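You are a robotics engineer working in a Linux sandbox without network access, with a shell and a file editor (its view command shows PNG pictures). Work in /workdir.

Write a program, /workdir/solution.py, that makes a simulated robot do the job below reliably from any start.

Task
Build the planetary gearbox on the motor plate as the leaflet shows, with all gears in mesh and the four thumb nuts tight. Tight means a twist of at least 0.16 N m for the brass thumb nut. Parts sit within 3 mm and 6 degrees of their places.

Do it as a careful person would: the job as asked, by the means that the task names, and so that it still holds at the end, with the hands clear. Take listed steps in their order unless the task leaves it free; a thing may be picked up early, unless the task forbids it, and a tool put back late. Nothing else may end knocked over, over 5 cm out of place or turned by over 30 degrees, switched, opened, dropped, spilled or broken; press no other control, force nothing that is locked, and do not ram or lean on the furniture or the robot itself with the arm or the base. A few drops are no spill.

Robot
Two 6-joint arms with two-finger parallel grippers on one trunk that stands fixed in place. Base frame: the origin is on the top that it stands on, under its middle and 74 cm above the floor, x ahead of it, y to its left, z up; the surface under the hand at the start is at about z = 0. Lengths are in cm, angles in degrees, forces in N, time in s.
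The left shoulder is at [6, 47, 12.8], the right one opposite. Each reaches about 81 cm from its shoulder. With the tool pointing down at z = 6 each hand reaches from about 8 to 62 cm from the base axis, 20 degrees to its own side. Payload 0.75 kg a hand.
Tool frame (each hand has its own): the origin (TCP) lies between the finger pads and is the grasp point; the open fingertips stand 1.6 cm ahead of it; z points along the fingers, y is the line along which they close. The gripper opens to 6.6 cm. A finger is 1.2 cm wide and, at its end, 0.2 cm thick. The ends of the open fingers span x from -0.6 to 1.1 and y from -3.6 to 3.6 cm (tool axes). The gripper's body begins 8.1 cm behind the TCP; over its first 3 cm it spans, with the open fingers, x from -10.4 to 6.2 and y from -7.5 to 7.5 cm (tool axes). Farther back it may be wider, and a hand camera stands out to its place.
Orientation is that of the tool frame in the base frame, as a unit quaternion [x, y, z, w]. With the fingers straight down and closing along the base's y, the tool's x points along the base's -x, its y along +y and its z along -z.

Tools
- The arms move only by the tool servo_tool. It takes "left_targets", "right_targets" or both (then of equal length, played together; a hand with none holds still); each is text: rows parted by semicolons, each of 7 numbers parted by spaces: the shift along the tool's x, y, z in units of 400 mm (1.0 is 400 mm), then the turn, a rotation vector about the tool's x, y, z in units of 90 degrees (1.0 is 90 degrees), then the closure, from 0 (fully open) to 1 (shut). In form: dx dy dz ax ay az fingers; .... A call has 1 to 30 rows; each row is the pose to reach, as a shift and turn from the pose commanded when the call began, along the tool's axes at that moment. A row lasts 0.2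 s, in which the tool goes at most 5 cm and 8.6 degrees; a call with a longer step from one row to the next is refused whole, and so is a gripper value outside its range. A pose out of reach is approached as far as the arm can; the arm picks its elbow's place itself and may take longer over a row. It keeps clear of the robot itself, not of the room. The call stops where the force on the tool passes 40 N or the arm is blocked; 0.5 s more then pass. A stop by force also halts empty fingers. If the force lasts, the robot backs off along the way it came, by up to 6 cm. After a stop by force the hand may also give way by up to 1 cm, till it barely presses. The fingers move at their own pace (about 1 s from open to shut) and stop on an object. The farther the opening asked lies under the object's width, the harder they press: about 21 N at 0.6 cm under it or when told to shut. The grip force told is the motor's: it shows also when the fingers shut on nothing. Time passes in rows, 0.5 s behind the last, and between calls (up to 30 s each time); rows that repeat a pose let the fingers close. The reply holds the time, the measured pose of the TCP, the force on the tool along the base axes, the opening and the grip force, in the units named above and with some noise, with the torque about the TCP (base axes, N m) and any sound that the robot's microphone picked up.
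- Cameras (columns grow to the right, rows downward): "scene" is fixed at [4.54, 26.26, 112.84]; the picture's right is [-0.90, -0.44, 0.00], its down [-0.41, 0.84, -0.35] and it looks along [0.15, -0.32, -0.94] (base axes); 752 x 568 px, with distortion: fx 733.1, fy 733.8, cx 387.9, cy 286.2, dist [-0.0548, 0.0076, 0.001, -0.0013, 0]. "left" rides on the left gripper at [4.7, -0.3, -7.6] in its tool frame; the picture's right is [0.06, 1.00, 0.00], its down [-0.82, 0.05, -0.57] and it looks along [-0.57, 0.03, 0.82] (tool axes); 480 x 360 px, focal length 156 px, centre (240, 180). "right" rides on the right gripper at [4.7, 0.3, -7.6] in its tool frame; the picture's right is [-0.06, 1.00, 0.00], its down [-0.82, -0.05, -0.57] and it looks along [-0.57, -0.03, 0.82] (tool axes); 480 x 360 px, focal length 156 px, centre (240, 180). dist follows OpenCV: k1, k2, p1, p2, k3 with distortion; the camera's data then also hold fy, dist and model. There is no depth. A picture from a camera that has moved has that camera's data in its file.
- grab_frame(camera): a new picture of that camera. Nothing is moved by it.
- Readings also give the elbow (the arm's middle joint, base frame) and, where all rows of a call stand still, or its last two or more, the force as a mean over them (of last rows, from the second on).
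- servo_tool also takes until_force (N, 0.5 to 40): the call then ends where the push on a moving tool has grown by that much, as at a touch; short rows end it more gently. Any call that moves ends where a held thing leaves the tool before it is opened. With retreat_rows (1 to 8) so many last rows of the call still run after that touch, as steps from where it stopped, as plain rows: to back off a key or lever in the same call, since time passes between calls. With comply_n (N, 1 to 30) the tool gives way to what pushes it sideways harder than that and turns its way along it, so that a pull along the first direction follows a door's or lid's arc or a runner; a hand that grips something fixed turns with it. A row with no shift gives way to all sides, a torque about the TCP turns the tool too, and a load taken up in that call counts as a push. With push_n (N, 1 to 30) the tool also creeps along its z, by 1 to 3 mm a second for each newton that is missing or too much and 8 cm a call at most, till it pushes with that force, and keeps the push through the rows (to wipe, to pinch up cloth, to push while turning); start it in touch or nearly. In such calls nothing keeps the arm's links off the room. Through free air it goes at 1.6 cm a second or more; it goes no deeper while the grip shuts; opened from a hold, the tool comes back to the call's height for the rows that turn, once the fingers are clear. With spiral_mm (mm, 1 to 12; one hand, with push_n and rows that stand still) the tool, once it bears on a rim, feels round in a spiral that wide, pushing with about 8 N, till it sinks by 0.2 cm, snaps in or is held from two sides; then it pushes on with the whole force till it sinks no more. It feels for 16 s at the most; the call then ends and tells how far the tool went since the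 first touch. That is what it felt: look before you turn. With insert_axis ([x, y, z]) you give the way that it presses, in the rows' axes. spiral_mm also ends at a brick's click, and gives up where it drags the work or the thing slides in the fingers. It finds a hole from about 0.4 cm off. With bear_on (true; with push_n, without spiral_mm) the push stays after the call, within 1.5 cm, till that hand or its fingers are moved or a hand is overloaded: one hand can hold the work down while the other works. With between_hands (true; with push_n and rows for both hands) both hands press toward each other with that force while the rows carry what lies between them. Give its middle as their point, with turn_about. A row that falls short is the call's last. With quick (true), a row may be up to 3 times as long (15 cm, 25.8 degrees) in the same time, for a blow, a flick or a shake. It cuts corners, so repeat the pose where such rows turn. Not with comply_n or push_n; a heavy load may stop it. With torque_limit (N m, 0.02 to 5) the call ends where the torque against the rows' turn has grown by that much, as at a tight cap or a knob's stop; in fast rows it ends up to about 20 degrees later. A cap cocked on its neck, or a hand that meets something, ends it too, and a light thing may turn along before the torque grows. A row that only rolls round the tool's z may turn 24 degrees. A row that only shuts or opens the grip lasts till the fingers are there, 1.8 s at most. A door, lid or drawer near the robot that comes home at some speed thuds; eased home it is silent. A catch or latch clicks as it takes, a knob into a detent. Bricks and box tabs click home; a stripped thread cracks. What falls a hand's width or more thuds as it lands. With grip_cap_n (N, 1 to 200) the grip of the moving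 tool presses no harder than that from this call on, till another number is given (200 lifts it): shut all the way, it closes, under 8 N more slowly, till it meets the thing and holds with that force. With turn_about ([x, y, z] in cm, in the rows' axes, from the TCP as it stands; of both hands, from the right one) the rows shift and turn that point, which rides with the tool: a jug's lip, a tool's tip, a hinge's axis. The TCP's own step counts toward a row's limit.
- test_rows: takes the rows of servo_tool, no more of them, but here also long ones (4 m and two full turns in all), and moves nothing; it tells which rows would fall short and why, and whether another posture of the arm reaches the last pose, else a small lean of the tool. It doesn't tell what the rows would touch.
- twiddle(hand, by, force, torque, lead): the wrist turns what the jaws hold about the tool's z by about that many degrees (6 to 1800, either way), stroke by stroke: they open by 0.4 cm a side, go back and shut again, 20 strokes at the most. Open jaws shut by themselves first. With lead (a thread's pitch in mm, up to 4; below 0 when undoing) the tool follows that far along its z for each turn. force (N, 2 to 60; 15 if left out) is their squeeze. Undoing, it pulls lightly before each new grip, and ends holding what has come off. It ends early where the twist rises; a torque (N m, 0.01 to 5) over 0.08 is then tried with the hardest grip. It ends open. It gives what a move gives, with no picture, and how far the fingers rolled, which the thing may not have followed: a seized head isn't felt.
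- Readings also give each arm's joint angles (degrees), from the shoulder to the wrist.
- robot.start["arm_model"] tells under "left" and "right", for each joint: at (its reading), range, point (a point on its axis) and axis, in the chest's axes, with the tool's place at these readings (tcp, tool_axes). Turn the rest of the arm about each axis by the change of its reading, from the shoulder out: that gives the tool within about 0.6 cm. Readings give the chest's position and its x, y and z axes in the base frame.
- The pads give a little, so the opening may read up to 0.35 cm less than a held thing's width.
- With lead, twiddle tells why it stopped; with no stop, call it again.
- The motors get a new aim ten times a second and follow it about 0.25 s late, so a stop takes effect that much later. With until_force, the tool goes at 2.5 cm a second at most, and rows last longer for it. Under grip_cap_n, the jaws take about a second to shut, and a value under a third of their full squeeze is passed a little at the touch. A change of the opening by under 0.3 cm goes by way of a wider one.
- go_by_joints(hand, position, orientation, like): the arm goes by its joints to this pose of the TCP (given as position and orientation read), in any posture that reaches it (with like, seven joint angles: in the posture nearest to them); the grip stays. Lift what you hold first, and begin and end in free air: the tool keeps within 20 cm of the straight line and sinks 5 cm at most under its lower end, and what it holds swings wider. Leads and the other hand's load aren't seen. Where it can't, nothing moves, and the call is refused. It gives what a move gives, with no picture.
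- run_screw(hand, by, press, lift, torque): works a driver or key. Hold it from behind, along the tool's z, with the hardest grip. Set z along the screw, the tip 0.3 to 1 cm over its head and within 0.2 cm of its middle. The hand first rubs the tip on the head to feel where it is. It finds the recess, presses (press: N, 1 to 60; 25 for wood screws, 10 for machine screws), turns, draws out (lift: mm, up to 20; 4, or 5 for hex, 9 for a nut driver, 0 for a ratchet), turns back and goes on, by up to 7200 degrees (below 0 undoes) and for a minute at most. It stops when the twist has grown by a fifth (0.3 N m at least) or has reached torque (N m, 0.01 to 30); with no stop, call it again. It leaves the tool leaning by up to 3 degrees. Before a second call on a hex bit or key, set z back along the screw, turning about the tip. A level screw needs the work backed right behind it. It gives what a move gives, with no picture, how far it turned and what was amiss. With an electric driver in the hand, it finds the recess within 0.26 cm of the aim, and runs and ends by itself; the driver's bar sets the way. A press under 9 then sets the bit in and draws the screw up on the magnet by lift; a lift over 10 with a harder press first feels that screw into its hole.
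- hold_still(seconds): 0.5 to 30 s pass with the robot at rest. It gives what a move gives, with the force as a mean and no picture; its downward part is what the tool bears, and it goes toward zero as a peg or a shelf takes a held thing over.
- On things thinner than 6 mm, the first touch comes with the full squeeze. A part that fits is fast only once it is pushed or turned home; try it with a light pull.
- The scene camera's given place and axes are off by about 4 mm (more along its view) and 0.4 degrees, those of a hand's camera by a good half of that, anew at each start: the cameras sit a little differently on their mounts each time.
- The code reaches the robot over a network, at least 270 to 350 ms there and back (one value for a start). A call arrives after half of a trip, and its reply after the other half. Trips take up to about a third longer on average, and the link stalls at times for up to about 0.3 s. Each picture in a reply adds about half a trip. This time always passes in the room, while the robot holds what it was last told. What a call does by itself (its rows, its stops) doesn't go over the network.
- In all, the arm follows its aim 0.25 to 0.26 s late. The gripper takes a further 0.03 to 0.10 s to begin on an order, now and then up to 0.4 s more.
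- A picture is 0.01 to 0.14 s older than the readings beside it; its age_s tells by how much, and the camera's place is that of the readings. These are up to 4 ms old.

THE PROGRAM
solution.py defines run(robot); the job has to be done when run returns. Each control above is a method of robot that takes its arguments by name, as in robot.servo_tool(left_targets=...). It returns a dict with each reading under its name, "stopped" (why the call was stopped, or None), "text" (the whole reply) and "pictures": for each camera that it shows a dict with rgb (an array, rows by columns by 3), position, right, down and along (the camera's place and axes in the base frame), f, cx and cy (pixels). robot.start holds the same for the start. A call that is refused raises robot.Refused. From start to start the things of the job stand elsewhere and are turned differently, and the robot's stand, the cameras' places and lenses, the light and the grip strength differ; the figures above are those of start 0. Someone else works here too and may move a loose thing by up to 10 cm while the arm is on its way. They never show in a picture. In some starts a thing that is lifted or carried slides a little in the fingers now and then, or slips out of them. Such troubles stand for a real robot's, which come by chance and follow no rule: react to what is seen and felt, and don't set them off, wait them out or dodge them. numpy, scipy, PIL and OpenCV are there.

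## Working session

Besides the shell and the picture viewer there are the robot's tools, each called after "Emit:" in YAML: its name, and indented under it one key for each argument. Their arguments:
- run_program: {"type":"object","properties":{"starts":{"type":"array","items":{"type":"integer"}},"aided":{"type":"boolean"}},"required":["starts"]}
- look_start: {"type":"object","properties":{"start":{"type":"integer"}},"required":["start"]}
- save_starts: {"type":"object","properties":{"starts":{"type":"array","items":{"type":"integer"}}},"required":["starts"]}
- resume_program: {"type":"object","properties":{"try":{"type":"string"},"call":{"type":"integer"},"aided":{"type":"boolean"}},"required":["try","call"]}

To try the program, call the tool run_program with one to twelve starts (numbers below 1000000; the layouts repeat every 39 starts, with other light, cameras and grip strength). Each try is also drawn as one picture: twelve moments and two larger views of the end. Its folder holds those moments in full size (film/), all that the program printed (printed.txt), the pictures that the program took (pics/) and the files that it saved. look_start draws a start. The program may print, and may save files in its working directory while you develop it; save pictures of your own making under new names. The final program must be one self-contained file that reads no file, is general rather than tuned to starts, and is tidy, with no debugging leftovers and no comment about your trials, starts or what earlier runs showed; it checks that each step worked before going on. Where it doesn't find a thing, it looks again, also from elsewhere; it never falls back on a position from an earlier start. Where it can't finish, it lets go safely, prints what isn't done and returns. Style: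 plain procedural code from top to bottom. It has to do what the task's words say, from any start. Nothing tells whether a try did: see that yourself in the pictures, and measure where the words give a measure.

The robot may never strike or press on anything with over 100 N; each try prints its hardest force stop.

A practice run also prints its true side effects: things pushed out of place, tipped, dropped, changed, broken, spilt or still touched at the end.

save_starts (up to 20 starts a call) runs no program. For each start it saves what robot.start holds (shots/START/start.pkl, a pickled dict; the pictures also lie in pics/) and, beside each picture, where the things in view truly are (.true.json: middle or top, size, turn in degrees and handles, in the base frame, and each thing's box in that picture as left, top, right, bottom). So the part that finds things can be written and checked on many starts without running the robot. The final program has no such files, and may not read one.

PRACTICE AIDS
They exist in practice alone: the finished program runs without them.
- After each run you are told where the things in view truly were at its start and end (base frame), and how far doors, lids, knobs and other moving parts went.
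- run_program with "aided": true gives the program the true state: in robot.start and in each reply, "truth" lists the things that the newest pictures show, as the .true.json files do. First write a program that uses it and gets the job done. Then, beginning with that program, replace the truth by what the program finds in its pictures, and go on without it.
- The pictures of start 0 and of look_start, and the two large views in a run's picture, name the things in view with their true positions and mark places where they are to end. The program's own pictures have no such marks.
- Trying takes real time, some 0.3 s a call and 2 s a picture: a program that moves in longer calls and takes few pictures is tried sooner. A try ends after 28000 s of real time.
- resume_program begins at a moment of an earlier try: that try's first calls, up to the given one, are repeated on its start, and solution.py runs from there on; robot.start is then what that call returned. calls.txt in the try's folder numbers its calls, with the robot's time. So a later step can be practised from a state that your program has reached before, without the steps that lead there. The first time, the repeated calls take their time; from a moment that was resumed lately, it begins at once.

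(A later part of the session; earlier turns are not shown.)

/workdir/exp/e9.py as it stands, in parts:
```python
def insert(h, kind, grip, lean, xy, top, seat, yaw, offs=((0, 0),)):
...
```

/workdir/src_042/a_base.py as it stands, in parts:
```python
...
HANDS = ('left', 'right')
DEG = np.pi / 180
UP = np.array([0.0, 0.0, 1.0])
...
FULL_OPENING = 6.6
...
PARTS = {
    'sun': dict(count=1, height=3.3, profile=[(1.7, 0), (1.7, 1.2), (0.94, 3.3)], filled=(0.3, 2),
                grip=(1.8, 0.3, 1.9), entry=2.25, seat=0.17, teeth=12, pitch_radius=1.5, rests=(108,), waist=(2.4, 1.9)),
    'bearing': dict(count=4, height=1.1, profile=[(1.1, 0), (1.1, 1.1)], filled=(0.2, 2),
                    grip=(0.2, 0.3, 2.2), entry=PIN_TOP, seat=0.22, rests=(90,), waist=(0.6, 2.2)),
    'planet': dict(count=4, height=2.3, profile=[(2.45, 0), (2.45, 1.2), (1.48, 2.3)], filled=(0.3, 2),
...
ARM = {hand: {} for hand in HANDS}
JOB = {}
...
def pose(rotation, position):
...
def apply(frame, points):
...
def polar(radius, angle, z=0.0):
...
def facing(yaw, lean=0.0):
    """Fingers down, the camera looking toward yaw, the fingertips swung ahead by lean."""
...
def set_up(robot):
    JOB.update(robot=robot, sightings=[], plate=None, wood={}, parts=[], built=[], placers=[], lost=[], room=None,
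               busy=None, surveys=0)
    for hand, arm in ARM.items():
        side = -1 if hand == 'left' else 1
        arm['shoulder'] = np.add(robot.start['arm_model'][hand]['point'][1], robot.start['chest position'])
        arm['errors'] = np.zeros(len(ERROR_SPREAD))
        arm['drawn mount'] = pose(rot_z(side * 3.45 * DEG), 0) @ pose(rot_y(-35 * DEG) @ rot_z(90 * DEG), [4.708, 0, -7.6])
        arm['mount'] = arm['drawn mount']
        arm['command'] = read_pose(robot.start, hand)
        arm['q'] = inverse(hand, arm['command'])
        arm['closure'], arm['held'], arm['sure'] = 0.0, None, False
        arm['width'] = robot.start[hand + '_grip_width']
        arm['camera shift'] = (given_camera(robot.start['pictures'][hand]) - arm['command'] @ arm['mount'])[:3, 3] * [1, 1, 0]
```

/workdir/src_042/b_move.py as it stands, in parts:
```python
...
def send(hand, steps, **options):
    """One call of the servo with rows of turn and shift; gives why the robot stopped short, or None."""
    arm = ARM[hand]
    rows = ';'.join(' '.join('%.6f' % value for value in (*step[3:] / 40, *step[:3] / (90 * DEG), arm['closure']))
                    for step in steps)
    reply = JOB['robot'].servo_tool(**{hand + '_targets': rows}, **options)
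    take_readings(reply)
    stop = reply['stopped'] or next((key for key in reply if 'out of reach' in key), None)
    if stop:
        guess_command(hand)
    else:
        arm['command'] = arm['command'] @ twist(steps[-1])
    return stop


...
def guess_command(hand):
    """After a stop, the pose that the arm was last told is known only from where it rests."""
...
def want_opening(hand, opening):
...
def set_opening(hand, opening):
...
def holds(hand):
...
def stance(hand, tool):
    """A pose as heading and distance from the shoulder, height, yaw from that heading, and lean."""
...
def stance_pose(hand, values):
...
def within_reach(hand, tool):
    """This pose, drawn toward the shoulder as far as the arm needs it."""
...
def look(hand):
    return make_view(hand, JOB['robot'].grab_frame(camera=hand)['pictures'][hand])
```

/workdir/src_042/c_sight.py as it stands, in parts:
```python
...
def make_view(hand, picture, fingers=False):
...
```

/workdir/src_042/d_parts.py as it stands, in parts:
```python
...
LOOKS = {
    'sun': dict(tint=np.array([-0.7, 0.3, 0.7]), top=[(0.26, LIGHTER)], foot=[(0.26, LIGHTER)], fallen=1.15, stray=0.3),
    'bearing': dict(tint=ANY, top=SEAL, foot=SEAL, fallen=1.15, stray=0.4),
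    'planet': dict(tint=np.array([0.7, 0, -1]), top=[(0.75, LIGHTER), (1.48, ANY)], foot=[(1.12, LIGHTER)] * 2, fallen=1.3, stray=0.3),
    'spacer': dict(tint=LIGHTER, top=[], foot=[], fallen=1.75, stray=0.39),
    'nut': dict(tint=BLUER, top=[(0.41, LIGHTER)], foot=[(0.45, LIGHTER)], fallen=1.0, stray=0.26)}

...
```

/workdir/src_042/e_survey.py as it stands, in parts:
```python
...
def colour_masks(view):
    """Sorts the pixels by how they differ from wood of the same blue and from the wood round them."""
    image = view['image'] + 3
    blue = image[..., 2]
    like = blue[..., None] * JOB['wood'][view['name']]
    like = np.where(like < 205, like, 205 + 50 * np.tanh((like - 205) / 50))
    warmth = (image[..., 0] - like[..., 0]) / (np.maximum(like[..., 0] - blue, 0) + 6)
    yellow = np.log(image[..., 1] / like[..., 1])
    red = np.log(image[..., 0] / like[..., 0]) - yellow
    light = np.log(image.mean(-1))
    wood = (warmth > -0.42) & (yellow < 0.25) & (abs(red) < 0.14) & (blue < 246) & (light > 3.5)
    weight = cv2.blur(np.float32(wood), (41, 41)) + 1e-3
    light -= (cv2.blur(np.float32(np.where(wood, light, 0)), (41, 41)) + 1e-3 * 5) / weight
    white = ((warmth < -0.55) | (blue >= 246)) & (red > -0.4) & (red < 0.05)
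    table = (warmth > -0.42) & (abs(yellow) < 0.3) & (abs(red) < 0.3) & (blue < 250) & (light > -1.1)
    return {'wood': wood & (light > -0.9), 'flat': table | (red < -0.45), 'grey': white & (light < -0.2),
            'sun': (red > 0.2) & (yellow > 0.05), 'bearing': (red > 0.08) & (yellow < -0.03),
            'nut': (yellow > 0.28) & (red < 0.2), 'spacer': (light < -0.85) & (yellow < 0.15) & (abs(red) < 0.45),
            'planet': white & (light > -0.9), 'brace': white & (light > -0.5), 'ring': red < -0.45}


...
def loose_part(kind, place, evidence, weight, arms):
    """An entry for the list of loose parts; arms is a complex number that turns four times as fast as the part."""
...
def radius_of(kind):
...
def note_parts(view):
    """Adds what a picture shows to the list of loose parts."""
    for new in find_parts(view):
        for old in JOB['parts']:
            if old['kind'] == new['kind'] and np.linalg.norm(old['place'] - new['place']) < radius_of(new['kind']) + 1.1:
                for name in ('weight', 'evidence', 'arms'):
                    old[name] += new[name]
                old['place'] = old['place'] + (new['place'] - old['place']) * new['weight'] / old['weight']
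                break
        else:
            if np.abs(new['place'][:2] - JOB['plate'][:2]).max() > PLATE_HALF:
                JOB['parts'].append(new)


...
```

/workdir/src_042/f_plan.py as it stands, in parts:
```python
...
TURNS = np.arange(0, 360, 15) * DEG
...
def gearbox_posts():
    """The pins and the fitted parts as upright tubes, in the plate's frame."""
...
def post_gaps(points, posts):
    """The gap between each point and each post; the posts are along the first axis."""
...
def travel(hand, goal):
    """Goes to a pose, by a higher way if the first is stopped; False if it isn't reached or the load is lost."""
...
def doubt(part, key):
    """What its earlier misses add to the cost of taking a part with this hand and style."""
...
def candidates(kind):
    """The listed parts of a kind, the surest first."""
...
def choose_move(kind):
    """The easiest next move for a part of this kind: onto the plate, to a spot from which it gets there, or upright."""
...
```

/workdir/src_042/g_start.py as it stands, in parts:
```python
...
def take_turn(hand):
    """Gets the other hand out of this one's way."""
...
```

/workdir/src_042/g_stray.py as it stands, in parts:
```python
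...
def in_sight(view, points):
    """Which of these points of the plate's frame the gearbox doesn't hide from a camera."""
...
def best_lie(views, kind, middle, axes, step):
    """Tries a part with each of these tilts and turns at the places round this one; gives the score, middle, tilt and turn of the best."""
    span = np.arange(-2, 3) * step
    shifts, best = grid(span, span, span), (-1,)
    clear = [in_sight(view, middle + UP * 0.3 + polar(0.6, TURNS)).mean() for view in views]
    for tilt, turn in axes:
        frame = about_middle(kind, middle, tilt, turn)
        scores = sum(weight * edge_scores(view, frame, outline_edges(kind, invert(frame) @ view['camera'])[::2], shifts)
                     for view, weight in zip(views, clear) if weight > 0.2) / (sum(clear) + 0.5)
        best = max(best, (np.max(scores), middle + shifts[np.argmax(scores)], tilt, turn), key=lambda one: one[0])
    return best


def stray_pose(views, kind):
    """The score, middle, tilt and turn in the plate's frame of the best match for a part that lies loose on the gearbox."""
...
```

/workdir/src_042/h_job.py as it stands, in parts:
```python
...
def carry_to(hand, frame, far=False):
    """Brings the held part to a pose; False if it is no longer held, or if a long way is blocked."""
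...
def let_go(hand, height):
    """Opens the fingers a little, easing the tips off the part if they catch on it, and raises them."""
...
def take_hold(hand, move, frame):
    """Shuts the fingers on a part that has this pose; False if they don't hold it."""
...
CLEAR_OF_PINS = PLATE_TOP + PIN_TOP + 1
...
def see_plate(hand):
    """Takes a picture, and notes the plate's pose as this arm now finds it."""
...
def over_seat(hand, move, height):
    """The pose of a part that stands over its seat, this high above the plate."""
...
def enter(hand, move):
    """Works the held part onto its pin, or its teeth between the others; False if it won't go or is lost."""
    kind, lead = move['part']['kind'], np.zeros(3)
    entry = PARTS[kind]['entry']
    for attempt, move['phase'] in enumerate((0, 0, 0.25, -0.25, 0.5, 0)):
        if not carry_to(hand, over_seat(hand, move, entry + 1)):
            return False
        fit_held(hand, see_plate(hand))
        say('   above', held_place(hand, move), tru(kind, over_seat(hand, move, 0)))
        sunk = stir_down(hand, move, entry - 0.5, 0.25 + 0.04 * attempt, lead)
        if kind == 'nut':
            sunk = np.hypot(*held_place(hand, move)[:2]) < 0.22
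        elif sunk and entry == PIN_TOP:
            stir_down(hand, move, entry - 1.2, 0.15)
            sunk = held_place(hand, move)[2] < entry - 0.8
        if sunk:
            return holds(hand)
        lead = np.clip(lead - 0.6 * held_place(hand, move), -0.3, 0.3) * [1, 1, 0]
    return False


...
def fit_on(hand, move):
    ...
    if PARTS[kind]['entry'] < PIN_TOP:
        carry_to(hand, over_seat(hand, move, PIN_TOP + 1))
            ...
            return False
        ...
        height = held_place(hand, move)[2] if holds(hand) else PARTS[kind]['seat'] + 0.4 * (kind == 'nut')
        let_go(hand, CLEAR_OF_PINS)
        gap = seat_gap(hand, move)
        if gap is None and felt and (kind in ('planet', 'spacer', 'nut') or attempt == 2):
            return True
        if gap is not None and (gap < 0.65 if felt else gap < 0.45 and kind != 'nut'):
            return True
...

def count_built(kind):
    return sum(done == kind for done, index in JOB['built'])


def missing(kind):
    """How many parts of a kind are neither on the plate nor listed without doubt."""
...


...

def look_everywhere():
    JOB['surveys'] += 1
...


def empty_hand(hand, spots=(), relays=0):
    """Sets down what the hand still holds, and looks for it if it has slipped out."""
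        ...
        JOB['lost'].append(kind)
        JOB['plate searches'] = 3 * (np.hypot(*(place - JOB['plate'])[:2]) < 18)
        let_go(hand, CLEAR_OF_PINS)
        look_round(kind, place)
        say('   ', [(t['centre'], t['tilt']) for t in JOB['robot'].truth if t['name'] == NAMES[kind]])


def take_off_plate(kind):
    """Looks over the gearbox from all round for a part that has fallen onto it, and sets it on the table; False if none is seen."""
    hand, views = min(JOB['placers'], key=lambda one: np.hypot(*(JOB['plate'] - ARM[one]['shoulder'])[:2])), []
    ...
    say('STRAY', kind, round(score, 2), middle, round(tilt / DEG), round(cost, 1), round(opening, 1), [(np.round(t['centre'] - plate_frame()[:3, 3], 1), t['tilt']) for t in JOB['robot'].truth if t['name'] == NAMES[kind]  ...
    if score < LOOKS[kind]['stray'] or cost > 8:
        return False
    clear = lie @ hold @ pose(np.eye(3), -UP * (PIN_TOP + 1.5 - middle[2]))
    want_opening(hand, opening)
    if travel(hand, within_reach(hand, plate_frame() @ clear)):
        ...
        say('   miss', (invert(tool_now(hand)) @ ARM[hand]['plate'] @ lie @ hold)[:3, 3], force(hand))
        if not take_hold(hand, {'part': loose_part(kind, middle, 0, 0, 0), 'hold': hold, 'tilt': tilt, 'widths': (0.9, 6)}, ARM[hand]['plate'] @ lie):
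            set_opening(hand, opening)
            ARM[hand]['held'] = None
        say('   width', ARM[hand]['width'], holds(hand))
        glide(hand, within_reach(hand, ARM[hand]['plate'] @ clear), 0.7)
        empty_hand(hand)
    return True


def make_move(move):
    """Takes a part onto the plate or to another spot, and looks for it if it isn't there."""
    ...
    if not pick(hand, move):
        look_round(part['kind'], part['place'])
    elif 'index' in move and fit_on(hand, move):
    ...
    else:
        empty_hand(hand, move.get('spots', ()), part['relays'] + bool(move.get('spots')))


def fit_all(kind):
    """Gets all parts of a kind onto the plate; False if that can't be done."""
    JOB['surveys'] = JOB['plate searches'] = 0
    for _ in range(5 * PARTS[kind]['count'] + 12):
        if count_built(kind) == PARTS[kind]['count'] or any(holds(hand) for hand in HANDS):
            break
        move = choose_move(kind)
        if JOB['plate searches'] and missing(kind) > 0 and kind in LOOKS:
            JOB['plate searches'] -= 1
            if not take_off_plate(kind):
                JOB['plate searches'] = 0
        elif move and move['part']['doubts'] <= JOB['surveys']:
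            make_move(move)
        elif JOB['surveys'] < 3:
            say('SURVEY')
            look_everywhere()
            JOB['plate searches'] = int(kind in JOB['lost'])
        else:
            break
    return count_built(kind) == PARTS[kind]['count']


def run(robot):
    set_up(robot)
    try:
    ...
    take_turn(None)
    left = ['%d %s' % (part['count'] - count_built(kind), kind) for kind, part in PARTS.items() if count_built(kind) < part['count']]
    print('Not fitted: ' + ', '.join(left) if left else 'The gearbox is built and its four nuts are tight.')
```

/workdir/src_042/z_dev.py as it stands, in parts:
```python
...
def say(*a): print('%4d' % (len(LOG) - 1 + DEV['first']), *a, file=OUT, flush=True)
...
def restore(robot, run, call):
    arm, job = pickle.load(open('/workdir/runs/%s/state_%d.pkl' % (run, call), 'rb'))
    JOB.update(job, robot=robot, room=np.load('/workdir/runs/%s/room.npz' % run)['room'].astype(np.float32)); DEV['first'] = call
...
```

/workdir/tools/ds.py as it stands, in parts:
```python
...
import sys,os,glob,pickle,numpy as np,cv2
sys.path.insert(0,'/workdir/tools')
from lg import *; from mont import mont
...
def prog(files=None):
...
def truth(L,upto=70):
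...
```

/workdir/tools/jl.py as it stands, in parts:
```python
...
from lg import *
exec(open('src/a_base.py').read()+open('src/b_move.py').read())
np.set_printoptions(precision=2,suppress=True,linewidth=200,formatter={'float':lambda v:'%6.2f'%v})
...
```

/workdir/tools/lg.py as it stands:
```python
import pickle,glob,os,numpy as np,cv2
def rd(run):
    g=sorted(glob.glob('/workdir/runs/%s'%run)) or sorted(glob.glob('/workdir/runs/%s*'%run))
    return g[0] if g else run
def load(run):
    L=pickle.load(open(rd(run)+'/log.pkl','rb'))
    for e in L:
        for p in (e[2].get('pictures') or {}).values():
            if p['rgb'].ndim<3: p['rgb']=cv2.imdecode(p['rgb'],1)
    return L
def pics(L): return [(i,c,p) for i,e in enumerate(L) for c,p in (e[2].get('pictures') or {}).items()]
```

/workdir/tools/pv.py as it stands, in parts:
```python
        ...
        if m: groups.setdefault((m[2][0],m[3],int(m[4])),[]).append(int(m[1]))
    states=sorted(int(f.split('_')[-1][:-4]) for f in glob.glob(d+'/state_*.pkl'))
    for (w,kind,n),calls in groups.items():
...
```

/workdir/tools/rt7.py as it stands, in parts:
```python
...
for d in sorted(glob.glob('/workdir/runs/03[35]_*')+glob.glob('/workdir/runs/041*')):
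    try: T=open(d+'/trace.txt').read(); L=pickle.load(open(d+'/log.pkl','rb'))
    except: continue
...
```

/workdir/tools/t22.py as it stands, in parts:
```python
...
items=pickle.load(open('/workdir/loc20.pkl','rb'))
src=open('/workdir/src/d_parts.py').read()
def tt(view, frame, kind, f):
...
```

```bash
cd /workdir; python - <<'EOF'
import re
def sub(f, a, b):
    s = open('src/' + f).read()
    assert s.count(a) == 1, (f, a, s.count(a))
    open('src/' + f, 'w').write(s.replace(a, b))

sub('g_stray.py', '''    clear = [in_sight(view, middle + UP * 0.3 + polar(0.6, TURNS)).mean() for view in views]
''', '''    clear = [in_sight(view, middle + UP * 0.3 + polar(0.6, TURNS)).mean() for view in views]
    body = np.concatenate([polar(radius * share, TURNS[::4], z) for radius, z in PARTS[kind]['profile'] for share in (0.5, 0.85)])
    posts = gearbox_posts()
''')
sub('g_stray.py', '''        best = max(best, (np.max(scores), middle''', '''        inside = -np.min(list(post_gaps(apply(frame, body) + shifts[:, None], posts)), 0)
        scores = scores - 0.8 * np.maximum(inside - 0.15, 0).mean(1)
        best = max(best, (np.max(scores), middle''')
sub('e_survey.py', "'bearing': (red > 0.08) & (yellow < -0.03),", "'bearing': (red > 0.08) & (yellow < -0.03) & (light > -1.2),")
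sub('e_survey.py', '''            if old['kind'] == new['kind'] and np.linalg.norm(old['place'] - new['place']) < radius_of(new['kind']) + 1.1:
''', '''            apart = np.linalg.norm(old['place'] - new['place'])
            if old['kind'] == new['kind'] and apart < 1.1 + radius_of(new['kind']) * (not old['doubts']):
''')
EOF
(timeout 560 python tools/pvg.py 0 > /tmp/g0.txt 2>&1 & timeout 560 python tools/pvg.py 1 > /tmp/g1.txt 2>&1; wait); sort -n /tmp/g0.txt /tmp/g1.txt | cut -c1-110 > /tmp/after.txt; paste <(cut -d' ' -f1-3,5- /tmp/before.txt | sed 's/ cost.*//' | awk '{printf "%-52s\n",$0}') <(cut -d' ' -f4- /tmp/after.txt | sed 's/ open.*//')
```

```text
0 spa 0 0.36 [ 5.1 -1.9  1.7] 30 x                  	2+0s 0.37 [-1.8 -5.2  2.1] 48 x cost 1.2
1 spa 1 0.42 [-0.1  4.7  1.8] 78 ok 0.3/117         	2+0s 0.42 [-0.1  4.7  1.8] 78 ok 0.3/117 cost 1.3
2 spa 2 0.53 [-0.4  1.7  2.4] 168 ok 0.4/0          	2+0s 0.52 [-0.4  1.7  2.5] 168 ok 0.3/0 cost 3.6
3 nut 1 0.40 [0.2 4.6 1.6] 138 ok 0.5/123           	4+0s 0.40 [0.2 4.6 1.6] 138 ok 0.5/123 cost 3.0
4 nut 2 0.40 [0.4 5.3 2. ] 132 ok 0.6/122           	3+0s 0.40 [0.4 5.3 2. ] 132 ok 0.6/122 cost 1.6
5 nut 3 0.57 [ 1.6 -0.3  5.6] 180 ok 0.1/179        	3+0s 0.57 [ 1.6 -0.3  5.6] 180 ok 0.1/179 cost 0.2
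6 pla 0 0.14 [-4.2 -4.7  2.2] 72 x                  	3+0s 0.14 [-4.2 -4.7  2.2] 72 x cost -0.6
7 pla 0 0.25 [ 5.9 -5.5  1.7] 12 x                  	3+0s 0.25 [ 5.9 -5.5  1.7] 12 x cost -0.2
8 pla 0 0.13 [-2.5  4.7  1.3] 42 x                  	3+0s 0.12 [-4.5 -4.7  1.3] 48 x cost -0.4
10 bea 1 0.35 [-6.1 -0.8  1.2] 102 x                	2+0s 0.35 [-6.1 -0.8  1.2] 102 x cost 0.4
11 bea 1 0.68 [-6.  -1.7  0.6] 180 ok 0.1/180       	2+0s 0.68 [-6.  -1.7  0.6] 180 ok 0.1/180 cost -0.1
12 bea 2 0.65 [-6.1 -1.6  0.6] 0 ok 0.1/180         	2+0s 0.65 [-6.1 -1.6  0.6] 0 ok 0.1/180 cost -0.3
15 nut 2 0.59 [1.8 1.5 5.8] 0 x                     	4+0s 0.59 [1.8 1.5 5.8] 0 x cost -0.7
16 nut 2 0.59 [1.7 1.4 5.8] -12 x                   	3+0s 0.59 [1.7 1.4 5.8] -12 x cost -0.5
17 nut 2 0.30 [5.  1.4 2.6] 120 ok 0.1/-1           	3+0s 0.30 [5.  1.4 2.6] 120 ok 0.1/-1 cost 2.2
18 sun 0 0.24 [ 3.8 -1.   5.7] 150 x                	2+0s 0.24 [ 3.8 -1.   5.7] 150 x cost -0.3
25 bea 0 0.37 [ 0.2 -0.5  1.1] 72 x                 	2+0s 0.31 [-0.5 -1.   1.9] 102 x cost 1.0
26 bea 0 0.35 [-0.2  0.5  2. ] 108 x                	2+0s 0.33 [0.7 1.  2.4] 102 x cost 0.1
27 bea 1 0.62 [-6.2 -3.8  0.6] -12 ok 0.2/0         	2+0s 0.62 [-6.2 -3.8  0.6] -12 ok 0.2/0 cost -0.2
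32 spa 1 0.65 [-1.6 -0.1  2.5] 108 ok 0.1/70        	2+0s 0.65 [-1.6 -0.1  2.5] 108 ok 0.1/70 cost 6.3
33 spa 2 0.61 [-1.6 -0.1  2.5] 108 ok 0.1/70        	2+0s 0.61 [-1.6 -0.1  2.5] 108 ok 0.1/70 cost 6.3
34 spa 3 0.57 [-1.7 -0.2  2.5] 72 ok 0.1/70         	2+0s 0.57 [-1.7 -0.2  2.5] 72 ok 0.1/70 cost 5.0
35 spa 0 0.36 [-1.9 -5.3  2.2] 72 x                 	2+0s 0.35 [-1.9 -5.3  2.2] 72 x cost 2.8
36 spa 1 0.43 [-2.6 -0.4  2.1] 42 ok 0.7/62         	2+0s 0.43 [-2.6 -0.4  2.1] 42 ok 0.7/62 cost 1.5
37 spa 1 0.63 [-2.8 -0.2  2.7] 60 ok 0.1/62         	2+0s 0.63 [-2.8 -0.2  2.7] 60 ok 0.1/62 cost -0.2
38 nut 2 0.39 [-5.1 -0.6  2.2] 132 x                	3+0s 0.39 [-5.1 -0.6  2.2] 132 x cost 2.1
39 nut 2 0.52 [0.2 4.9 2.1] 132 ok 0.2/-1           	3+0s 0.52 [0.2 4.9 2.1] 132 ok 0.2/-1 cost 1.8
40 nut 2 0.52 [0.2 4.9 2.1] 132 ok 0.2/-1           	3+0s 0.52 [0.2 4.9 2.1] 132 ok 0.2/-1 cost 1.8
41 spa 0 0.38 [1.5 5.8 1.6] 72 x                    	2+0s 0.37 [0.  5.7 2. ] 90 x cost 4.0
42 spa 0 0.35 [-0.   5.8  1.8] 90 x                 	2+0s 0.35 [-0.   5.8  1.8] 90 x cost 5.1
43 spa 1 0.35 [ 3.7 -0.3  2.1] 150 x                	2+0s 0.35 [ 3.7 -0.3  2.1] 150 x cost 0.6
44 pla 0 0.16 [-7.2 -3.8  2.4] 30 x                 	3+0s 0.16 [-7.2 -3.8  2.4] 30 x cost -0.5
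46 pla 0 0.17 [-5.9 -5.7 -0.1] 192 x                	3+0s 0.17 [-5.9 -5.7 -0.1] 192 x cost 0.1
49 pla 1 0.20 [ 2.7 -2.6  5.6] 30 x                 	3+0s 0.20 [ 2.7 -2.6  5.6] 30 x cost -0.6
52 sun 1 0.60 [-1.6 -1.9  3.3] 0 ok 0.7/26          	2+0s 0.59 [-1.6 -1.9  3.3] 0 ok 0.7/26 cost -0.7
61 spa 1 0.42 [-0.5  1.5  2.4] 138 ok 0.7/90        	2+0s 0.42 [-0.5  1.5  2.4] 138 ok 0.7/90 cost 5.7
62 spa 2 0.40 [-1.2 -0.1  1.6] 60 x                 	2+0s 0.40 [0.5 5.7 1.7] 78 x cost inf
63 spa 3 0.57 [-2.  -1.1  3.3] 108 ok 0.2/86        	2+0s 0.57 [-2.  -1.1  3.3] 108 ok 0.2/86 cost -0.3
64 sun 0 0.20 [2.8 4.  6.1] 150 x                   	2+0s 0.20 [2.8 4.  6.1] 150 x cost -0.2
74 bea 1 0.66 [ 0.1 -4.9  0.6] 0 ok 0.1/0           	2+0s 0.66 [ 0.1 -4.9  0.6] 0 ok 0.1/0 cost -0.1
75 bea 2 0.67 [-5.1 -6.3  0.6] 180 ok 0.1/180       	3+0s 0.67 [-5.1 -6.3  0.6] 180 ok 0.1/180 cost -0.3
76 bea 3 0.71 [-5.4 -3.3  0.6] 180 ok 0.1/0         	3+0s 0.71 [-5.4 -3.3  0.6] 180 ok 0.1/0 cost -0.2
81 sun 1 0.70 [-1.4 -1.1  3.4] 30 ok 0.0/32         	2+0s 0.70 [-1.4 -1.1  3.4] 30 ok 0.0/32 cost -0.7
89 nut 3 0.59 [ 1.7 -1.2  5.7] 0 x                  	3+0s 0.59 [ 1.7 -1.2  5.7] 0 x cost -0.6
90 nut 3 0.29 [5.4 0.3 1.9] 120 x                   	4+0s 0.29 [5.3 0.3 2. ] 120 x cost 1.9
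91 nut 3 0.29 [5.3 0.1 1.9] 132 x                   	3+0s 0.29 [5.3 0.1 1.9] 132 x cost 0.9
92 pla 0 0.12 [-6.8 -4.7  1.8] 12 x                 	3+0s 0.12 [-6.8 -4.7  1.8] 12 x cost -0.6
93 pla 0 0.13 [-5.9  5.5  1. ] 108 x                	3+0s 0.13 [-5.9  5.5  1. ] 108 x cost -0.1
95 pla 0 0.19 [-6.7 -3.9  3.5] 18 x                 	3+0s 0.19 [-6.7 -3.9  3.5] 18 x cost -0.7
```

```bash
cd /workdir; cat > tools/sfp.py <<'EOF'
"""replays the plate searches of dev runs"""
import sys,re; sys.path.insert(0,'/workdir/tools')
from ds import *
G=prog(); globals().update({k:v for k,v in G.items() if not k.startswith('__')})
for run in sys.argv[1:]:
    d=rd(run); L=pickle.load(open(d+'/log.pkl','rb'))
    states=sorted(int(re.findall(r'state_(\d+)',f)[0]) for f in glob.glob(d+'/state_*.pkl'))
    for ln in open(d+'/trace.txt'):
        if ' STRAY ' not in ln: continue
        n=int(ln.split()[0]); kind=ln.split()[2]
        s=max(x for x in states if x<n); arm,job=pickle.load(open(d+'/state_%d.pkl'%s,'rb'))
        JOB.clear(); JOB.update(job); V=[]
        for e in L[s+1:n+1]:
            if e[0]!='grab_frame': continue
            for h in HANDS: ARM[h].update(e[3][h]); ARM[h]['held']=None
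            h=e[1]['camera']; p=e[2]['pictures'][h]; p=dict(p,rgb=cv2.imdecode(p['rgb'],1))
            G['look']=lambda hand: make_view(hand,p)
            V.append(see_plate(h))
        sc,m,tilt,turn=stray_pose(V,kind)
        print(run,n,kind,'now %.2f'%sc,np.round(m,1),round(tilt/DEG),'| was',re.sub(r'array','',ln.split(kind,1)[1].strip())[:150],flush=True)
EOF
(timeout 500 python tools/sfp.py 042_start25 042_start21 042_start19 > /tmp/g0.txt 2>&1 & timeout 500 python tools/sfp.py 042_start26 042_start23 042_start27 > /tmp/g1.txt 2>&1; wait); cat /tmp/g0.txt /tmp/g1.txt | cut -c10-190
```

```text
25 266 planet now 0.27 [-3.   1.4  3. ] 12 | was 0.32 [-2.9 -1.8  2.5] 18 -0.0 5.8 [(([-2.6,  2.4,  1.3]), 0), (([-2.6, -2.9,  1.3]), 0), (([2.7, 2.4, 1.3]), 0)]
25 445 nut now 0.38 [-0.1  4.8  1.9] 120 | was 0.38 [-0.1   4.8   1.95] 120 1.9 3.5 []
25 494 nut now 0.32 [-0.8  5.4  1.8] 72 | was 0.35 [-0.15  4.5   1.35] 90 9.0 3.2 []
25 526 nut now 0.34 [-0.1  4.6  1.3] 90 | was 0.34 [-0.1  4.6  1.3] 90 8.9 3.2 []
25 699 nut now 0.29 [0.  5.3 1.9] 150 | was 0.31 [-1.05  5.3   1.5 ] 102 5.9 3.5 [(([0. , 4.3, 1.3]), 90), (([-2.6, -2.9,  5.8]), 0), (([-2.7,  2.4,  5.8]), 0)]
25 781 nut now 0.31 [-0.5  5.4  2.2] 132 | was 0.31 [-0.45  5.4   2.25] 132 1.7 3.5 [(([0. , 4.6, 1.2]), 90), (([-2.6, -2.9,  5.8]), 0), (([-2.7,  2.4,  5.8]), 0)]
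25 864 nut now 0.29 [0.4 4.9 1.3] 30 | was 0.29 [0.4  4.9  1.35] 30 7.4 3.5 [(([0. , 4.6, 1.2]), 90), (([-2.6, -2.9,  5.8]), 0), (([-2.7,  2.4,  5.8]), 0)]
21 106 sun now 0.69 [1.8 0.6 1.8] 12 | was 0.69 [1.8  0.65 1.85] 12 -0.5 4.9 [(([2.4, 0.3, 1.8]), 3)]
21 147 sun now 0.61 [ 3.9 -1.4  1.8] 12 | was 0.61 [ 3.9  -1.35  1.8 ] 12 -0.4 4.8 [(([ 4.5, -1.5,  1.8]), 3)]
21 206 bearing now 0.48 [0.9 2.5 0.7] 180 | was 0.48 [0.95 2.5  0.7 ] 180 2.3 3.0 [(([1.3, 2.3, 0.7]), 180)]
21 248 bearing now 0.50 [-4.2 -0.7  0.6] 0 | was 0.5 [-4.2  -0.65  0.65] 0 -0.1 3.0 [(([-3.9, -0.8,  0.7]), 180)]
21 399 planet now 0.41 [-2.  -2.4  5.2] 60 | was 0.41 [-2.  -2.4  5.2] 60 -0.5 5.8 [(([-1.6, -2.7,  5.1]), 61), (([ 2.9, -2.9,  1.3]), 0)]
21 432 planet now 0.24 [ 1.1 -2.7  3.5] 0 | was 0.25 [ 2.9  -1.35  3.25] -12 -0.6 5.8 [(([ 2.9, -2.9,  1.3]), 0)]
21 535 planet now 0.25 [-3.1 -3.2  3.5] 30 | was 0.33 [-3.8  -3.05  1.5 ] 48 0.0 5.8 [(([-2.3,  2.6,  1.3]), 0), (([ 2.9, -2.9,  1.3]), 0), (([-2.4, -2.7,  1.3]), 0)]
19 511 nut now 0.36 [-5.2  0.5  1.8] 0 | was 0.36 [-5.15  0.5   1.85] 0 0.6 3.2 []
19 530 nut now 0.35 [-5.2  0.4  1.7] 0 | was 0.35 [-5.2  0.4  1.7] 0 1.0 3.2 []
19 549 nut now 0.34 [-5.3  0.4  1.8] 0 | was 0.34 [-5.25  0.4   1.85] 0 0.7 3.2 []
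19 587 nut now 0.34 [0.1 5.  2.1] 132 | was 0.34 [0.15 5.05 2.1 ] 132 0.4 3.3 []
19 610 nut now 0.34 [-5.  -0.4  1.9] 60 | was 0.34 [-4.95 -0.35  1.9 ] 60 2.2 3.5 []
19 640 nut now 0.25 [2.9 0.2 4.8] 30 | was 0.25 [2.95 0.2  4.8 ] 30 1.4 3.3 []
26 298 planet now 0.28 [-2.6  1.   3.4] 18 | was 0.3 [-3.8  -2.65  1.6 ] 48 1.2 5.7 [(([2.5, 2.9, 1.3]), 0), (([-2.9, -2.4,  1.3]), 0), (([-2.8,  2.9,  1.3]), 0)]
26 448 spacer now 0.44 [ 0.3 -4.4  1.4] 108 | was 0.44 [ 0.3  -4.4   1.45] 108 3.1 2.9 [(([ 0.1, -4.3,  1.5]), 115), (([ 2.4, -2.3,  2.7]), 0), (([-0.5,  5.1,  1.5]), 136), (([-2.8,
26 517 spacer now 0.43 [-0.2  4.5  0.7] 150 | was 0.43 [-0.15  4.5   0.75] 150 14.2 2.3 [(([-2.8, -2.4,  2.7]), 0), (([ 2.5, -2.3,  2.7]), 0), (([-0.4,  5. ,  1.5]), 137), (([-2.8, 
26 572 spacer now 0.38 [-0.   5.1  0.5] 78 | was 0.38 [-0.5  4.3  2.1] 150 1.6 3.5 [(([-2.8, -2.4,  2.7]), 0), (([ 2.5, -2.3,  2.7]), 0), (([-0.4,  5. ,  1.5]), 137), (([-2.8,  2.9,
26 656 spacer now 0.39 [0.1 4.2 0.9] 150 | was 0.39 [0.1 4.2 0.9] 150 15.9 3.3 [(([-2.8, -2.4,  2.7]), 0), (([ 2.5, -2.3,  2.7]), 0), (([-0.4,  5. ,  1.5]), 137), (([-2.8,  2.9,  2.
26 731 spacer now 0.40 [0.1 4.2 0.7] 138 | was 0.4 [0.1 4.2 0.7] 138 18.3 3.7 [(([-2.8, -2.4,  2.7]), 0), (([ 2.5, -2.3,  2.7]), 0), (([-0.4,  5. ,  1.5]), 137), (([-2.8,  2.9,  2.7
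23 103 sun now 0.71 [ 3.2 -0.5  1.8] 0 | was 0.71 [ 3.2  -0.45  1.8 ] 0 -0.6 4.2 [(([ 3.1, -0.6,  1.8]), 3)]
23 144 sun now 0.73 [-4.9  0.4  1.7] 0 | was 0.73 [-4.85  0.45  1.7 ] 0 -0.6 4.2 [(([-5. ,  0.3,  1.8]), 0)]
23 268 bearing now 0.30 [-2.3  2.9  1.9] 102 | was 0.39 [-2.7   2.45  1.1 ] 120 0.6 3.2 [(([-0.5, -3.3,  1.2]), 90), (([-2.8,  2.6,  0.8]), 0), (([ 2.6, -2.8,  0.8]), 0)]
23 354 bearing now 0.30 [-2.6  2.7  1.6] 102 | was 0.39 [-2.6  2.9  1.3] 102 0.4 3.0 [(([-0.5, -3.3,  1.2]), 90), (([-2.8,  2.6,  0.8]), 0), (([ 2.6, -2.8,  0.8]), 0), (([2.5, 2.6, 
23 417 bearing now 0.30 [ 2.3 -2.6  2.1] 90 | was 0.38 [-2.6   2.45  1.1 ] 120 -0.0 3.0 [(([-0.5, -3.3,  1.2]), 90), (([-2.8,  2.6,  0.8]), 0), (([ 2.6, -2.8,  0.8]), 0), (([2.5, 2.
23 503 bearing now 0.29 [ 1.3 -2.5  1.8] 120 | was 0.36 [ 2.6 -2.5  1.1] 60 -0.1 3.2 [(([-0.5, -3.3,  1.2]), 90), (([-2.8,  2.6,  0.8]), 0), (([ 2.6, -2.8,  0.8]), 0), (([2.5, 2.6, 
27 367 spacer now 0.54 [-4.2 -0.2  1. ] 48 | was 0.54 [-4.2  -0.15  1.05] 48 8.4 3.7 [(([-4.7,  0.1,  1.3]), 130), (([-3. , -2.4,  2.7]), 0), (([ 2.4, -2.4,  2.7]), 0)]
27 472 spacer now 0.49 [-4.6 -0.1  1.7] 48 | was 0.49 [-4.6 -0.1  1.7] 48 1.2 2.3 [(([-4.7,  0.1,  1.3]), 131), (([-3. , -2.4,  2.7]), 0), (([ 2.4, -2.4,  2.7]), 0), (([-2.9,  2.9, 
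27 532 spacer now 0.35 [ 4.5 -0.1  1.3] 60 | was 0.35 [ 4.5 -0.1  1.3] 60 7.7 2.2 [(([4.6, 0.8, 1.2]), 58), (([-3. , -2.4,  2.7]), 0), (([ 2.4, -2.4,  2.7]), 0), (([-2.9,  2.9,  2.7
27 606 spacer now 0.36 [4.9 0.  2. ] 48 | was 0.36 [4.95 0.05 2.  ] 48 -0.1 2.6 [(([4.6, 0.8, 1.2]), 58), (([-3. , -2.4,  2.7]), 0), (([ 2.4, -2.4,  2.7]), 0), (([-2.9,  2.9,  2.7])
27 680 spacer now 0.34 [ 5.  -0.   1.9] 132 | was 0.34 [ 5.   -0.    1.95] 132 0.1 2.6 [(([4.6, 0.8, 1.2]), 58), (([-3. , -2.4,  2.7]), 0), (([ 2.4, -2.4,  2.7]), 0), (([-2.9,  2.9,
27 749 nut now 0.39 [-5.4  0.2  2.1] 132 | was 0.39 [-5.35  0.2   2.1 ] 132 1.3 3.5 [(([-5. ,  0.3,  1.2]), 81)]
27 968 nut now 0.27 [2.7 0.2 4.8] 102 | was 0.27 [2.7  0.2  4.85] 102 7.2 3.5 [(([ 2.4, -2.4,  5.8]), 0), (([-3. ,  2.9,  5.8]), 0), (([-3. , -2.4,  5.8]), 0)]
27 987 nut now 0.26 [ 2.6 -0.   4.9] 102 | was 0.26 [ 2.6  -0.    4.95] 102 4.3 3.5 [(([ 2.4, -2.4,  5.8]), 0), (([-3. ,  2.9,  5.8]), 0), (([-3. , -2.4,  5.8]), 0)]
27 1006 nut now 0.27 [2.7 0.2 4.8] 102 | was 0.27 [2.7  0.2  4.85] 102 7.2 3.5 [(([ 2.4, -2.4,  5.8]), 0), (([-3. ,  2.9,  5.8]), 0), (([-3. , -2.4,  5.8]), 0)]
27 1078 nut now 0.27 [2.6 0.1 4.9] 102 | was 0.27 [2.6  0.1  4.95] 102 4.6 3.5 [(([ 2.4, -2.4,  5.8]), 0), (([-3. ,  2.9,  5.8]), 0), (([-3. , -2.4,  5.8]), 0)]
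27 1141 nut now 0.28 [2.8 0.  5.1] 120 | was 0.28 [2.8  0.05 5.15] 120 1.7 3.5 [(([ 2.4, -2.4,  5.8]), 0), (([-3. ,  2.9,  5.8]), 0), (([-3. , -2.4,  5.8]), 0)]
27 1203 nut now 0.27 [2.8 0.  5.1] 120 | was 0.27 [2.8  0.05 5.15] 120 1.7 3.5 [(([ 2.4, -2.4,  5.8]), 0), (([-3. ,  2.9,  5.8]), 0), (([-3. , -2.4,  5.8]), 0)]
```

```bash
cd /workdir; cat > tools/evd.py <<'EOF'
import sys,re; sys.path.insert(0,'/workdir/tools')
from ds import *
R=[];S=[]
for d in sorted(sum([glob.glob('/workdir/runs/%s_*'%b) for b in sys.argv[1:]],[])):
    states=sorted(int(re.findall(r'state_(\d+)',f)[0]) for f in glob.glob(d+'/state_*.pkl'))
    if not states: continue
    L=pickle.load(open(d+'/log.pkl','rb')); T=truth(L,states[0])
    arm,job=pickle.load(open(d+'/state_%d.pkl'%states[0],'rb'))
    n={}
    for k,c in T: n[k]=n.get(k,0)+1
    for p in job['parts']:
        real=any(k==p['kind'] and np.hypot(*(c[:2]-p['place'][:2]))<2.5 for k,c in T)
        full=n.get(p['kind'],0)>=(4 if p['kind'] in('planet','spacer','bearing','nut') else 1)
        if real: R.append((round(p['evidence'],2),p['kind'],d[-8:]))
        elif full: S.append((round(float(p['evidence']),2),p['kind'],d[-8:],p['place'][:2].round(0).tolist()))
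print(len(R),[(float(a),b) for a,b,c in sorted(R)[:30]]); print(len(S)); 
for s in sorted(S,reverse=True)[:25]: print(s)
EOF
python tools/evd.py 033 035 042
```

```text
Traceback (most recent call last):
  File "/workdir/tools/evd.py", line 7, in <module>
    L=pickle.load(open(d+'/log.pkl','rb')); T=truth(L,states[0])
                  ~~~~^^^^^^^^^^^^^^^^^^^
FileNotFoundError: [Errno 2] No such file or directory: '/workdir/runs/035_start71/log.pkl'
```

```bash
cd /workdir; sed -i "s/    if not states: continue/    if not states or not os.path.exists(d+'\/log.pkl'): continue/" tools/evd.py; python tools/evd.py 033 035 036 037 042; df -h /workdir | tail -1
```

```text
839 [(0.11999999731779099, 'brace'), (0.18000000715255737, 'brace'), (0.27000001072883606, 'brace'), (0.27000001072883606, 'brace'), (0.28999999165534973, 'nut'), (0.4399999976158142, 'spacer'), (0.5400000214576721, 'bearing'), (0.5799999833106995, 'ring'), (0.5899999737739563, 'ring'), (0.6000000238418579, 'spacer'), (0.8199999928474426, 'brace'), (0.8199999928474426, 'spacer'), (0.9399999976158142, 'spacer'), (0.9800000190734863, 'spacer'), (0.9900000095367432, 'bearing'), (1.0199999809265137, 'bearing'), (1.0199999809265137, 'brace'), (1.0199999809265137, 'ring'), (1.0299999713897705, 'spacer'), (1.0499999523162842, 'spacer'), (1.059999942779541, 'nut'), (1.0800000429153442, 'bearing'), (1.0800000429153442, 'nut'), (1.0800000429153442, 'spacer'), (1.090000033378601, 'spacer'), (1.100000023841858, 'spacer'), (1.1699999570846558, 'planet'), (1.1699999570846558, 'spacer'), (1.2000000476837158, 'bearing'), (1.2000000476837158, 'nut')]
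135
(2.21, 'spacer', 'start101', [24.0, -24.0])
(2.15, 'spacer', '_start23', [23.0, -25.0])
(1.72, 'spacer', 'start100', [24.0, -25.0])
(1.61, 'spacer', '_start19', [24.0, -39.0])
(1.31, 'spacer', '_start15', [23.0, -15.0])
(1.31, 'spacer', '6_start7', [24.0, -30.0])
(1.17, 'spacer', 'start105', [23.0, -40.0])
(1.01, 'spacer', '_start24', [24.0, -44.0])
(0.98, 'bearing', 'start100', [24.0, -25.0])
(0.96, 'spacer', 'start102', [24.0, -44.0])
(0.85, 'spacer', '7_start9', [24.0, -44.0])
(0.83, 'spacer', '7_start8', [23.0, -40.0])
(0.8, 'bearing', '_start23', [24.0, -25.0])
(0.75, 'spacer', '_start11', [19.0, -35.0])
(0.73, 'spacer', '_start14', [23.0, -45.0])
(0.72, 'spacer', '_start17', [24.0, -39.0])
(0.7, 'spacer', '_start20', [19.0, -44.0])
(0.7, 'spacer', '7_start5', [23.0, -45.0])
(0.68, 'spacer', '_start16', [23.0, -45.0])
(0.68, 'planet', '_start19', [57.0, 35.0])
(0.67, 'spacer', '_start27', [23.0, -39.0])
(0.65, 'spacer', '_start21', [23.0, -34.0])
(0.65, 'spacer', '_start13', [23.0, -44.0])
(0.64, 'spacer', 'start104', [23.0, -55.0])
(0.63, 'spacer', '_start81', [19.0, -39.0])
/dev/vda        252G   13G   69G  15% /
```

```bash
cd /workdir; for b in 028 033 035; do for d in runs/${b}_*; do n=$(grep -c 'force on the tool' $d/trace.txt); a=$(grep -c 'ASIDE' $d/trace.txt); [ $n -gt 0 -o $a -gt 0 ] && echo "$d stops $n aside $a"; done; done; grep -B6 -A6 'force on the tool' runs/035_*/trace.txt | cut -c6-150 | head -70
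```

```text
runs/028_start44 stops 0 aside 1
runs/028_start48 stops 0 aside 1
runs/028_start55 stops 0 aside 2
runs/028_start58 stops 0 aside 1
runs/033_start71 stops 0 aside 1
runs/033_start94 stops 0 aside 1
runs/035_start81 stops 1 aside 0
035_start81/trace.txt- 507    held [-0.55 -0.01  0.   -0.   -0.01 -0.06] 0.81 2.34
035_start81/trace.txt- 510    plate [0.03 0.09 0.01 0.03 0.01 0.03] 3 0.81 78
035_start81/trace.txt- 510    held [-0.21 -0.55 -0.   -0.01  0.   -0.05] 0.81 2.34
035_start81/trace.txt- 512    plate [-0.09  0.03  0.01  0.05  0.02  0.01] 3 0.85 75
035_start81/trace.txt- 512    held [ 0.13  0.85  0.   -0.05  0.   -0.01] 0.78 2.34
035_start81/trace.txt- 512    above [0.04 0.16 6.63] TRUE [7.1, 33.9] yaw 50.0 tilt 0 z 0.0
035_start81/trace.txt: 513 !! servo_tool stopped in row 7 (left hand): the force on the tool passed its limit at 40 N (the readings are from afte
035_start81/trace.txt- 513    worked [-0.06  0.03  5.87] 5.16 [-0.7, 0.7, -1.0]
035_start81/trace.txt- 514    stroke 0.45 False [ 0.02 -0.08  5.87] 2.33 tz -0.02
035_start81/trace.txt- 518    stroke 1.34 False [ 0.06 -0.08  5.08] 2.38 tz 0.06
035_start81/trace.txt- 522    stroke 2.23 False [ 0.09 -0.11  5.18] 2.34 tz 0.02
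035_start81/trace.txt- 526    stroke 3.12 False [ 0.04 -0.08  5.14] 2.38 tz 0.03
035_start81/trace.txt- 530    stroke 4.0 False [ 0.09 -0.11  5.18] 2.38 tz 0.03
```

```bash
cd /workdir; cat > /tmp/ed.py <<'EOF'
def sub(f, a, b):
    s = open('/workdir/src/' + f).read()
    assert s.count(a) == 1, (f, a, s.count(a))
    open('/workdir/src/' + f, 'w').write(s.replace(a, b))
EOF
python - <<'EOF'
import sys; sys.path.insert(0,'/tmp')
from ed import sub
sub('d_parts.py', "fallen=1.15, stray=0.3),", "fallen=1.15, stray=0.35),")
sub('d_parts.py', "fallen=1.15, stray=0.4),", "fallen=1.15, stray=0.37),")
sub('d_parts.py', "fallen=1.3, stray=0.3),", "fallen=1.3, stray=0.35),")
sub('d_parts.py', "fallen=1.0, stray=0.26)", "fallen=1.0, stray=0.29)")
sub('a_base.py', "arm['closure'], arm['held'], arm['sure'] = 0.0, None, False", "arm.update(closure=0.0, held=None, sure=False, stops=0)")
sub('a_base.py', "lost=[], room=None,\n               busy=None, surveys=0)", "lost=[], room=None, busy=None)")
sub('b_move.py', "    if stop:\n        guess_command(hand)", "    if stop:\n        arm['stops'] += 1\n        guess_command(hand)")
sub('h_job.py', "    entry = PARTS[kind]['entry']\n", "    entry, stops = PARTS[kind]['entry'], ARM[hand]['stops']\n")
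sub('h_job.py', "        if not carry_to(hand, over_seat(hand, move, entry + 1)):\n", "        if not carry_to(hand, over_seat(hand, move, entry + 1)) or ARM[hand]['stops'] > stops + 1:\n")
s = open('src/h_job.py').read()
a = s.index('def missing(kind):'); b = s.index('def look_everywhere')
s = s[:a] + '''def count_loose(kind):
    """How many parts of a kind are listed without doubt."""
    return sum(part['evidence'] > 1.2 and not part['doubts'] for part in candidates(kind))


def look_round(kind, near, wanted):
    """Looks from over a place until so many loose parts of a kind are known; False if they aren't."""
    hand = min(HANDS, key=lambda one: np.hypot(*(near - ARM[one]['shoulder'])[:2]) - 12 * (one == JOB['busy']))
    heading, distance = stance(hand, pose(facing(0), near))[:2]
    for yaw in (0, 100, -100):
        if count_loose(kind) < wanted:
            take_turn(hand)
            want_opening(hand, FULL_OPENING)
            travel(hand, within_reach(hand, stance_pose(hand, [heading, max(distance, 19), 25, yaw * DEG, 5 * DEG])))
            note_parts(look(hand))
            say('   look round', yaw, count_loose(kind), wanted)
    return count_loose(kind) >= wanted


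''' + s[b:]
open('src/h_job.py', 'w').write(s)
sub('h_job.py', '''def count_built(kind):
    return sum(done == kind for done, index in JOB['built'])
''', '''def count_left(kind):
    """How many parts of a kind are not fitted yet."""
    return PARTS[kind]['count'] - sum(done == kind for done, index in JOB['built'])
''')
sub('h_job.py', '''        JOB['plate searches'] = 3 * (np.hypot(*(place - JOB['plate'])[:2]) < 18)
        let_go(hand, CLEAR_OF_PINS)
        look_round(kind, place)
''', '''        let_go(hand, CLEAR_OF_PINS)
        found = look_round(kind, place, count_loose(kind) + 1)
        if kind in LOOKS and np.hypot(*(place - JOB['plate'])[:2]) < 18:
            JOB['fell near plate'], JOB['plate searches'] = True, 0 if found else 3
''')
sub('h_job.py', '''and sets it on the table; False if none is seen."""''', '''and sets it on the table."""''')
sub('h_job.py', '''    if score < LOOKS[kind]['stray'] or cost > 8:
        return False
''', '''    if score < LOOKS[kind]['stray'] or cost > 8:
        JOB['plate searches'] = 0
        return
''')
sub('h_job.py', '''        if not take_hold(hand, {'part': loose_part(kind, middle, 0, 0, 0), 'hold': hold, 'tilt': tilt, 'widths': (0.9, 6)}, ARM[hand]['plate'] @ lie):
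            set_opening(hand, opening)
''', '''        move = {'part': loose_part(kind, middle, 0, 0, 0), 'hold': hold, 'tilt': tilt, 'widths': (0.9, 6)}
        if take_hold(hand, move, ARM[hand]['plate'] @ lie):
            JOB['plate searches'] = 0
        else:
            set_opening(hand, opening)
''')
sub('h_job.py', "        empty_hand(hand)\n    return True\n", "        empty_hand(hand)\n")
sub('h_job.py', "look_round(part['kind'], part['place'])", "look_round(part['kind'], part['place'], count_left(part['kind']))")
sub('h_job.py', '''    else:
        empty_hand(hand, move.get('spots', ())''', '''    else:
        JOB['misfits'] += 'index' in move and holds(hand)
        empty_hand(hand, move.get('spots', ())''')
s = open('src/h_job.py').read()
a = s.index('def fit_all(kind):'); b = s.index('def run(robot)')
s = s[:a] + '''def fit_all(kind):
    """Gets all parts of a kind onto the plate; False if that can't be done."""
    JOB.update({'surveys': 0, 'misfits': 0, 'plate searches': 0, 'fell near plate': False})
    for _ in range(5 * PARTS[kind]['count'] + 12):
        if not count_left(kind) or JOB['misfits'] > 5 or any(holds(hand) for hand in HANDS):
            break
        move = choose_move(kind)
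        if JOB['plate searches']:
            JOB['plate searches'] -= 1
            take_off_plate(kind)
        elif move and move['part']['doubts'] <= JOB['surveys']:
            make_move(move)
        elif JOB['surveys'] < 3:
            say('SURVEY')
            look_everywhere()
            JOB['plate searches'] = int(JOB['fell near plate'] and count_loose(kind) < count_left(kind))
        else:
            break
    return not count_left(kind)


''' + s[b:]
s = s.replace("""    left = ['%d %s' % (part['count'] - count_built(kind), kind) for kind, part in PARTS.items() if count_built(kind) < part['count']]
""", """    left = ['%d %s' % (count_left(kind), kind) for kind in PARTS if count_left(kind)]
""")
open('src/h_job.py', 'w').write(s)
EOF
grep -n "count_built\|missing(" src/*.py exp/full.py; cat exp/full.py; ./mk.sh exp/full.py
```

```text
def main(robot):
    _run(robot)
```

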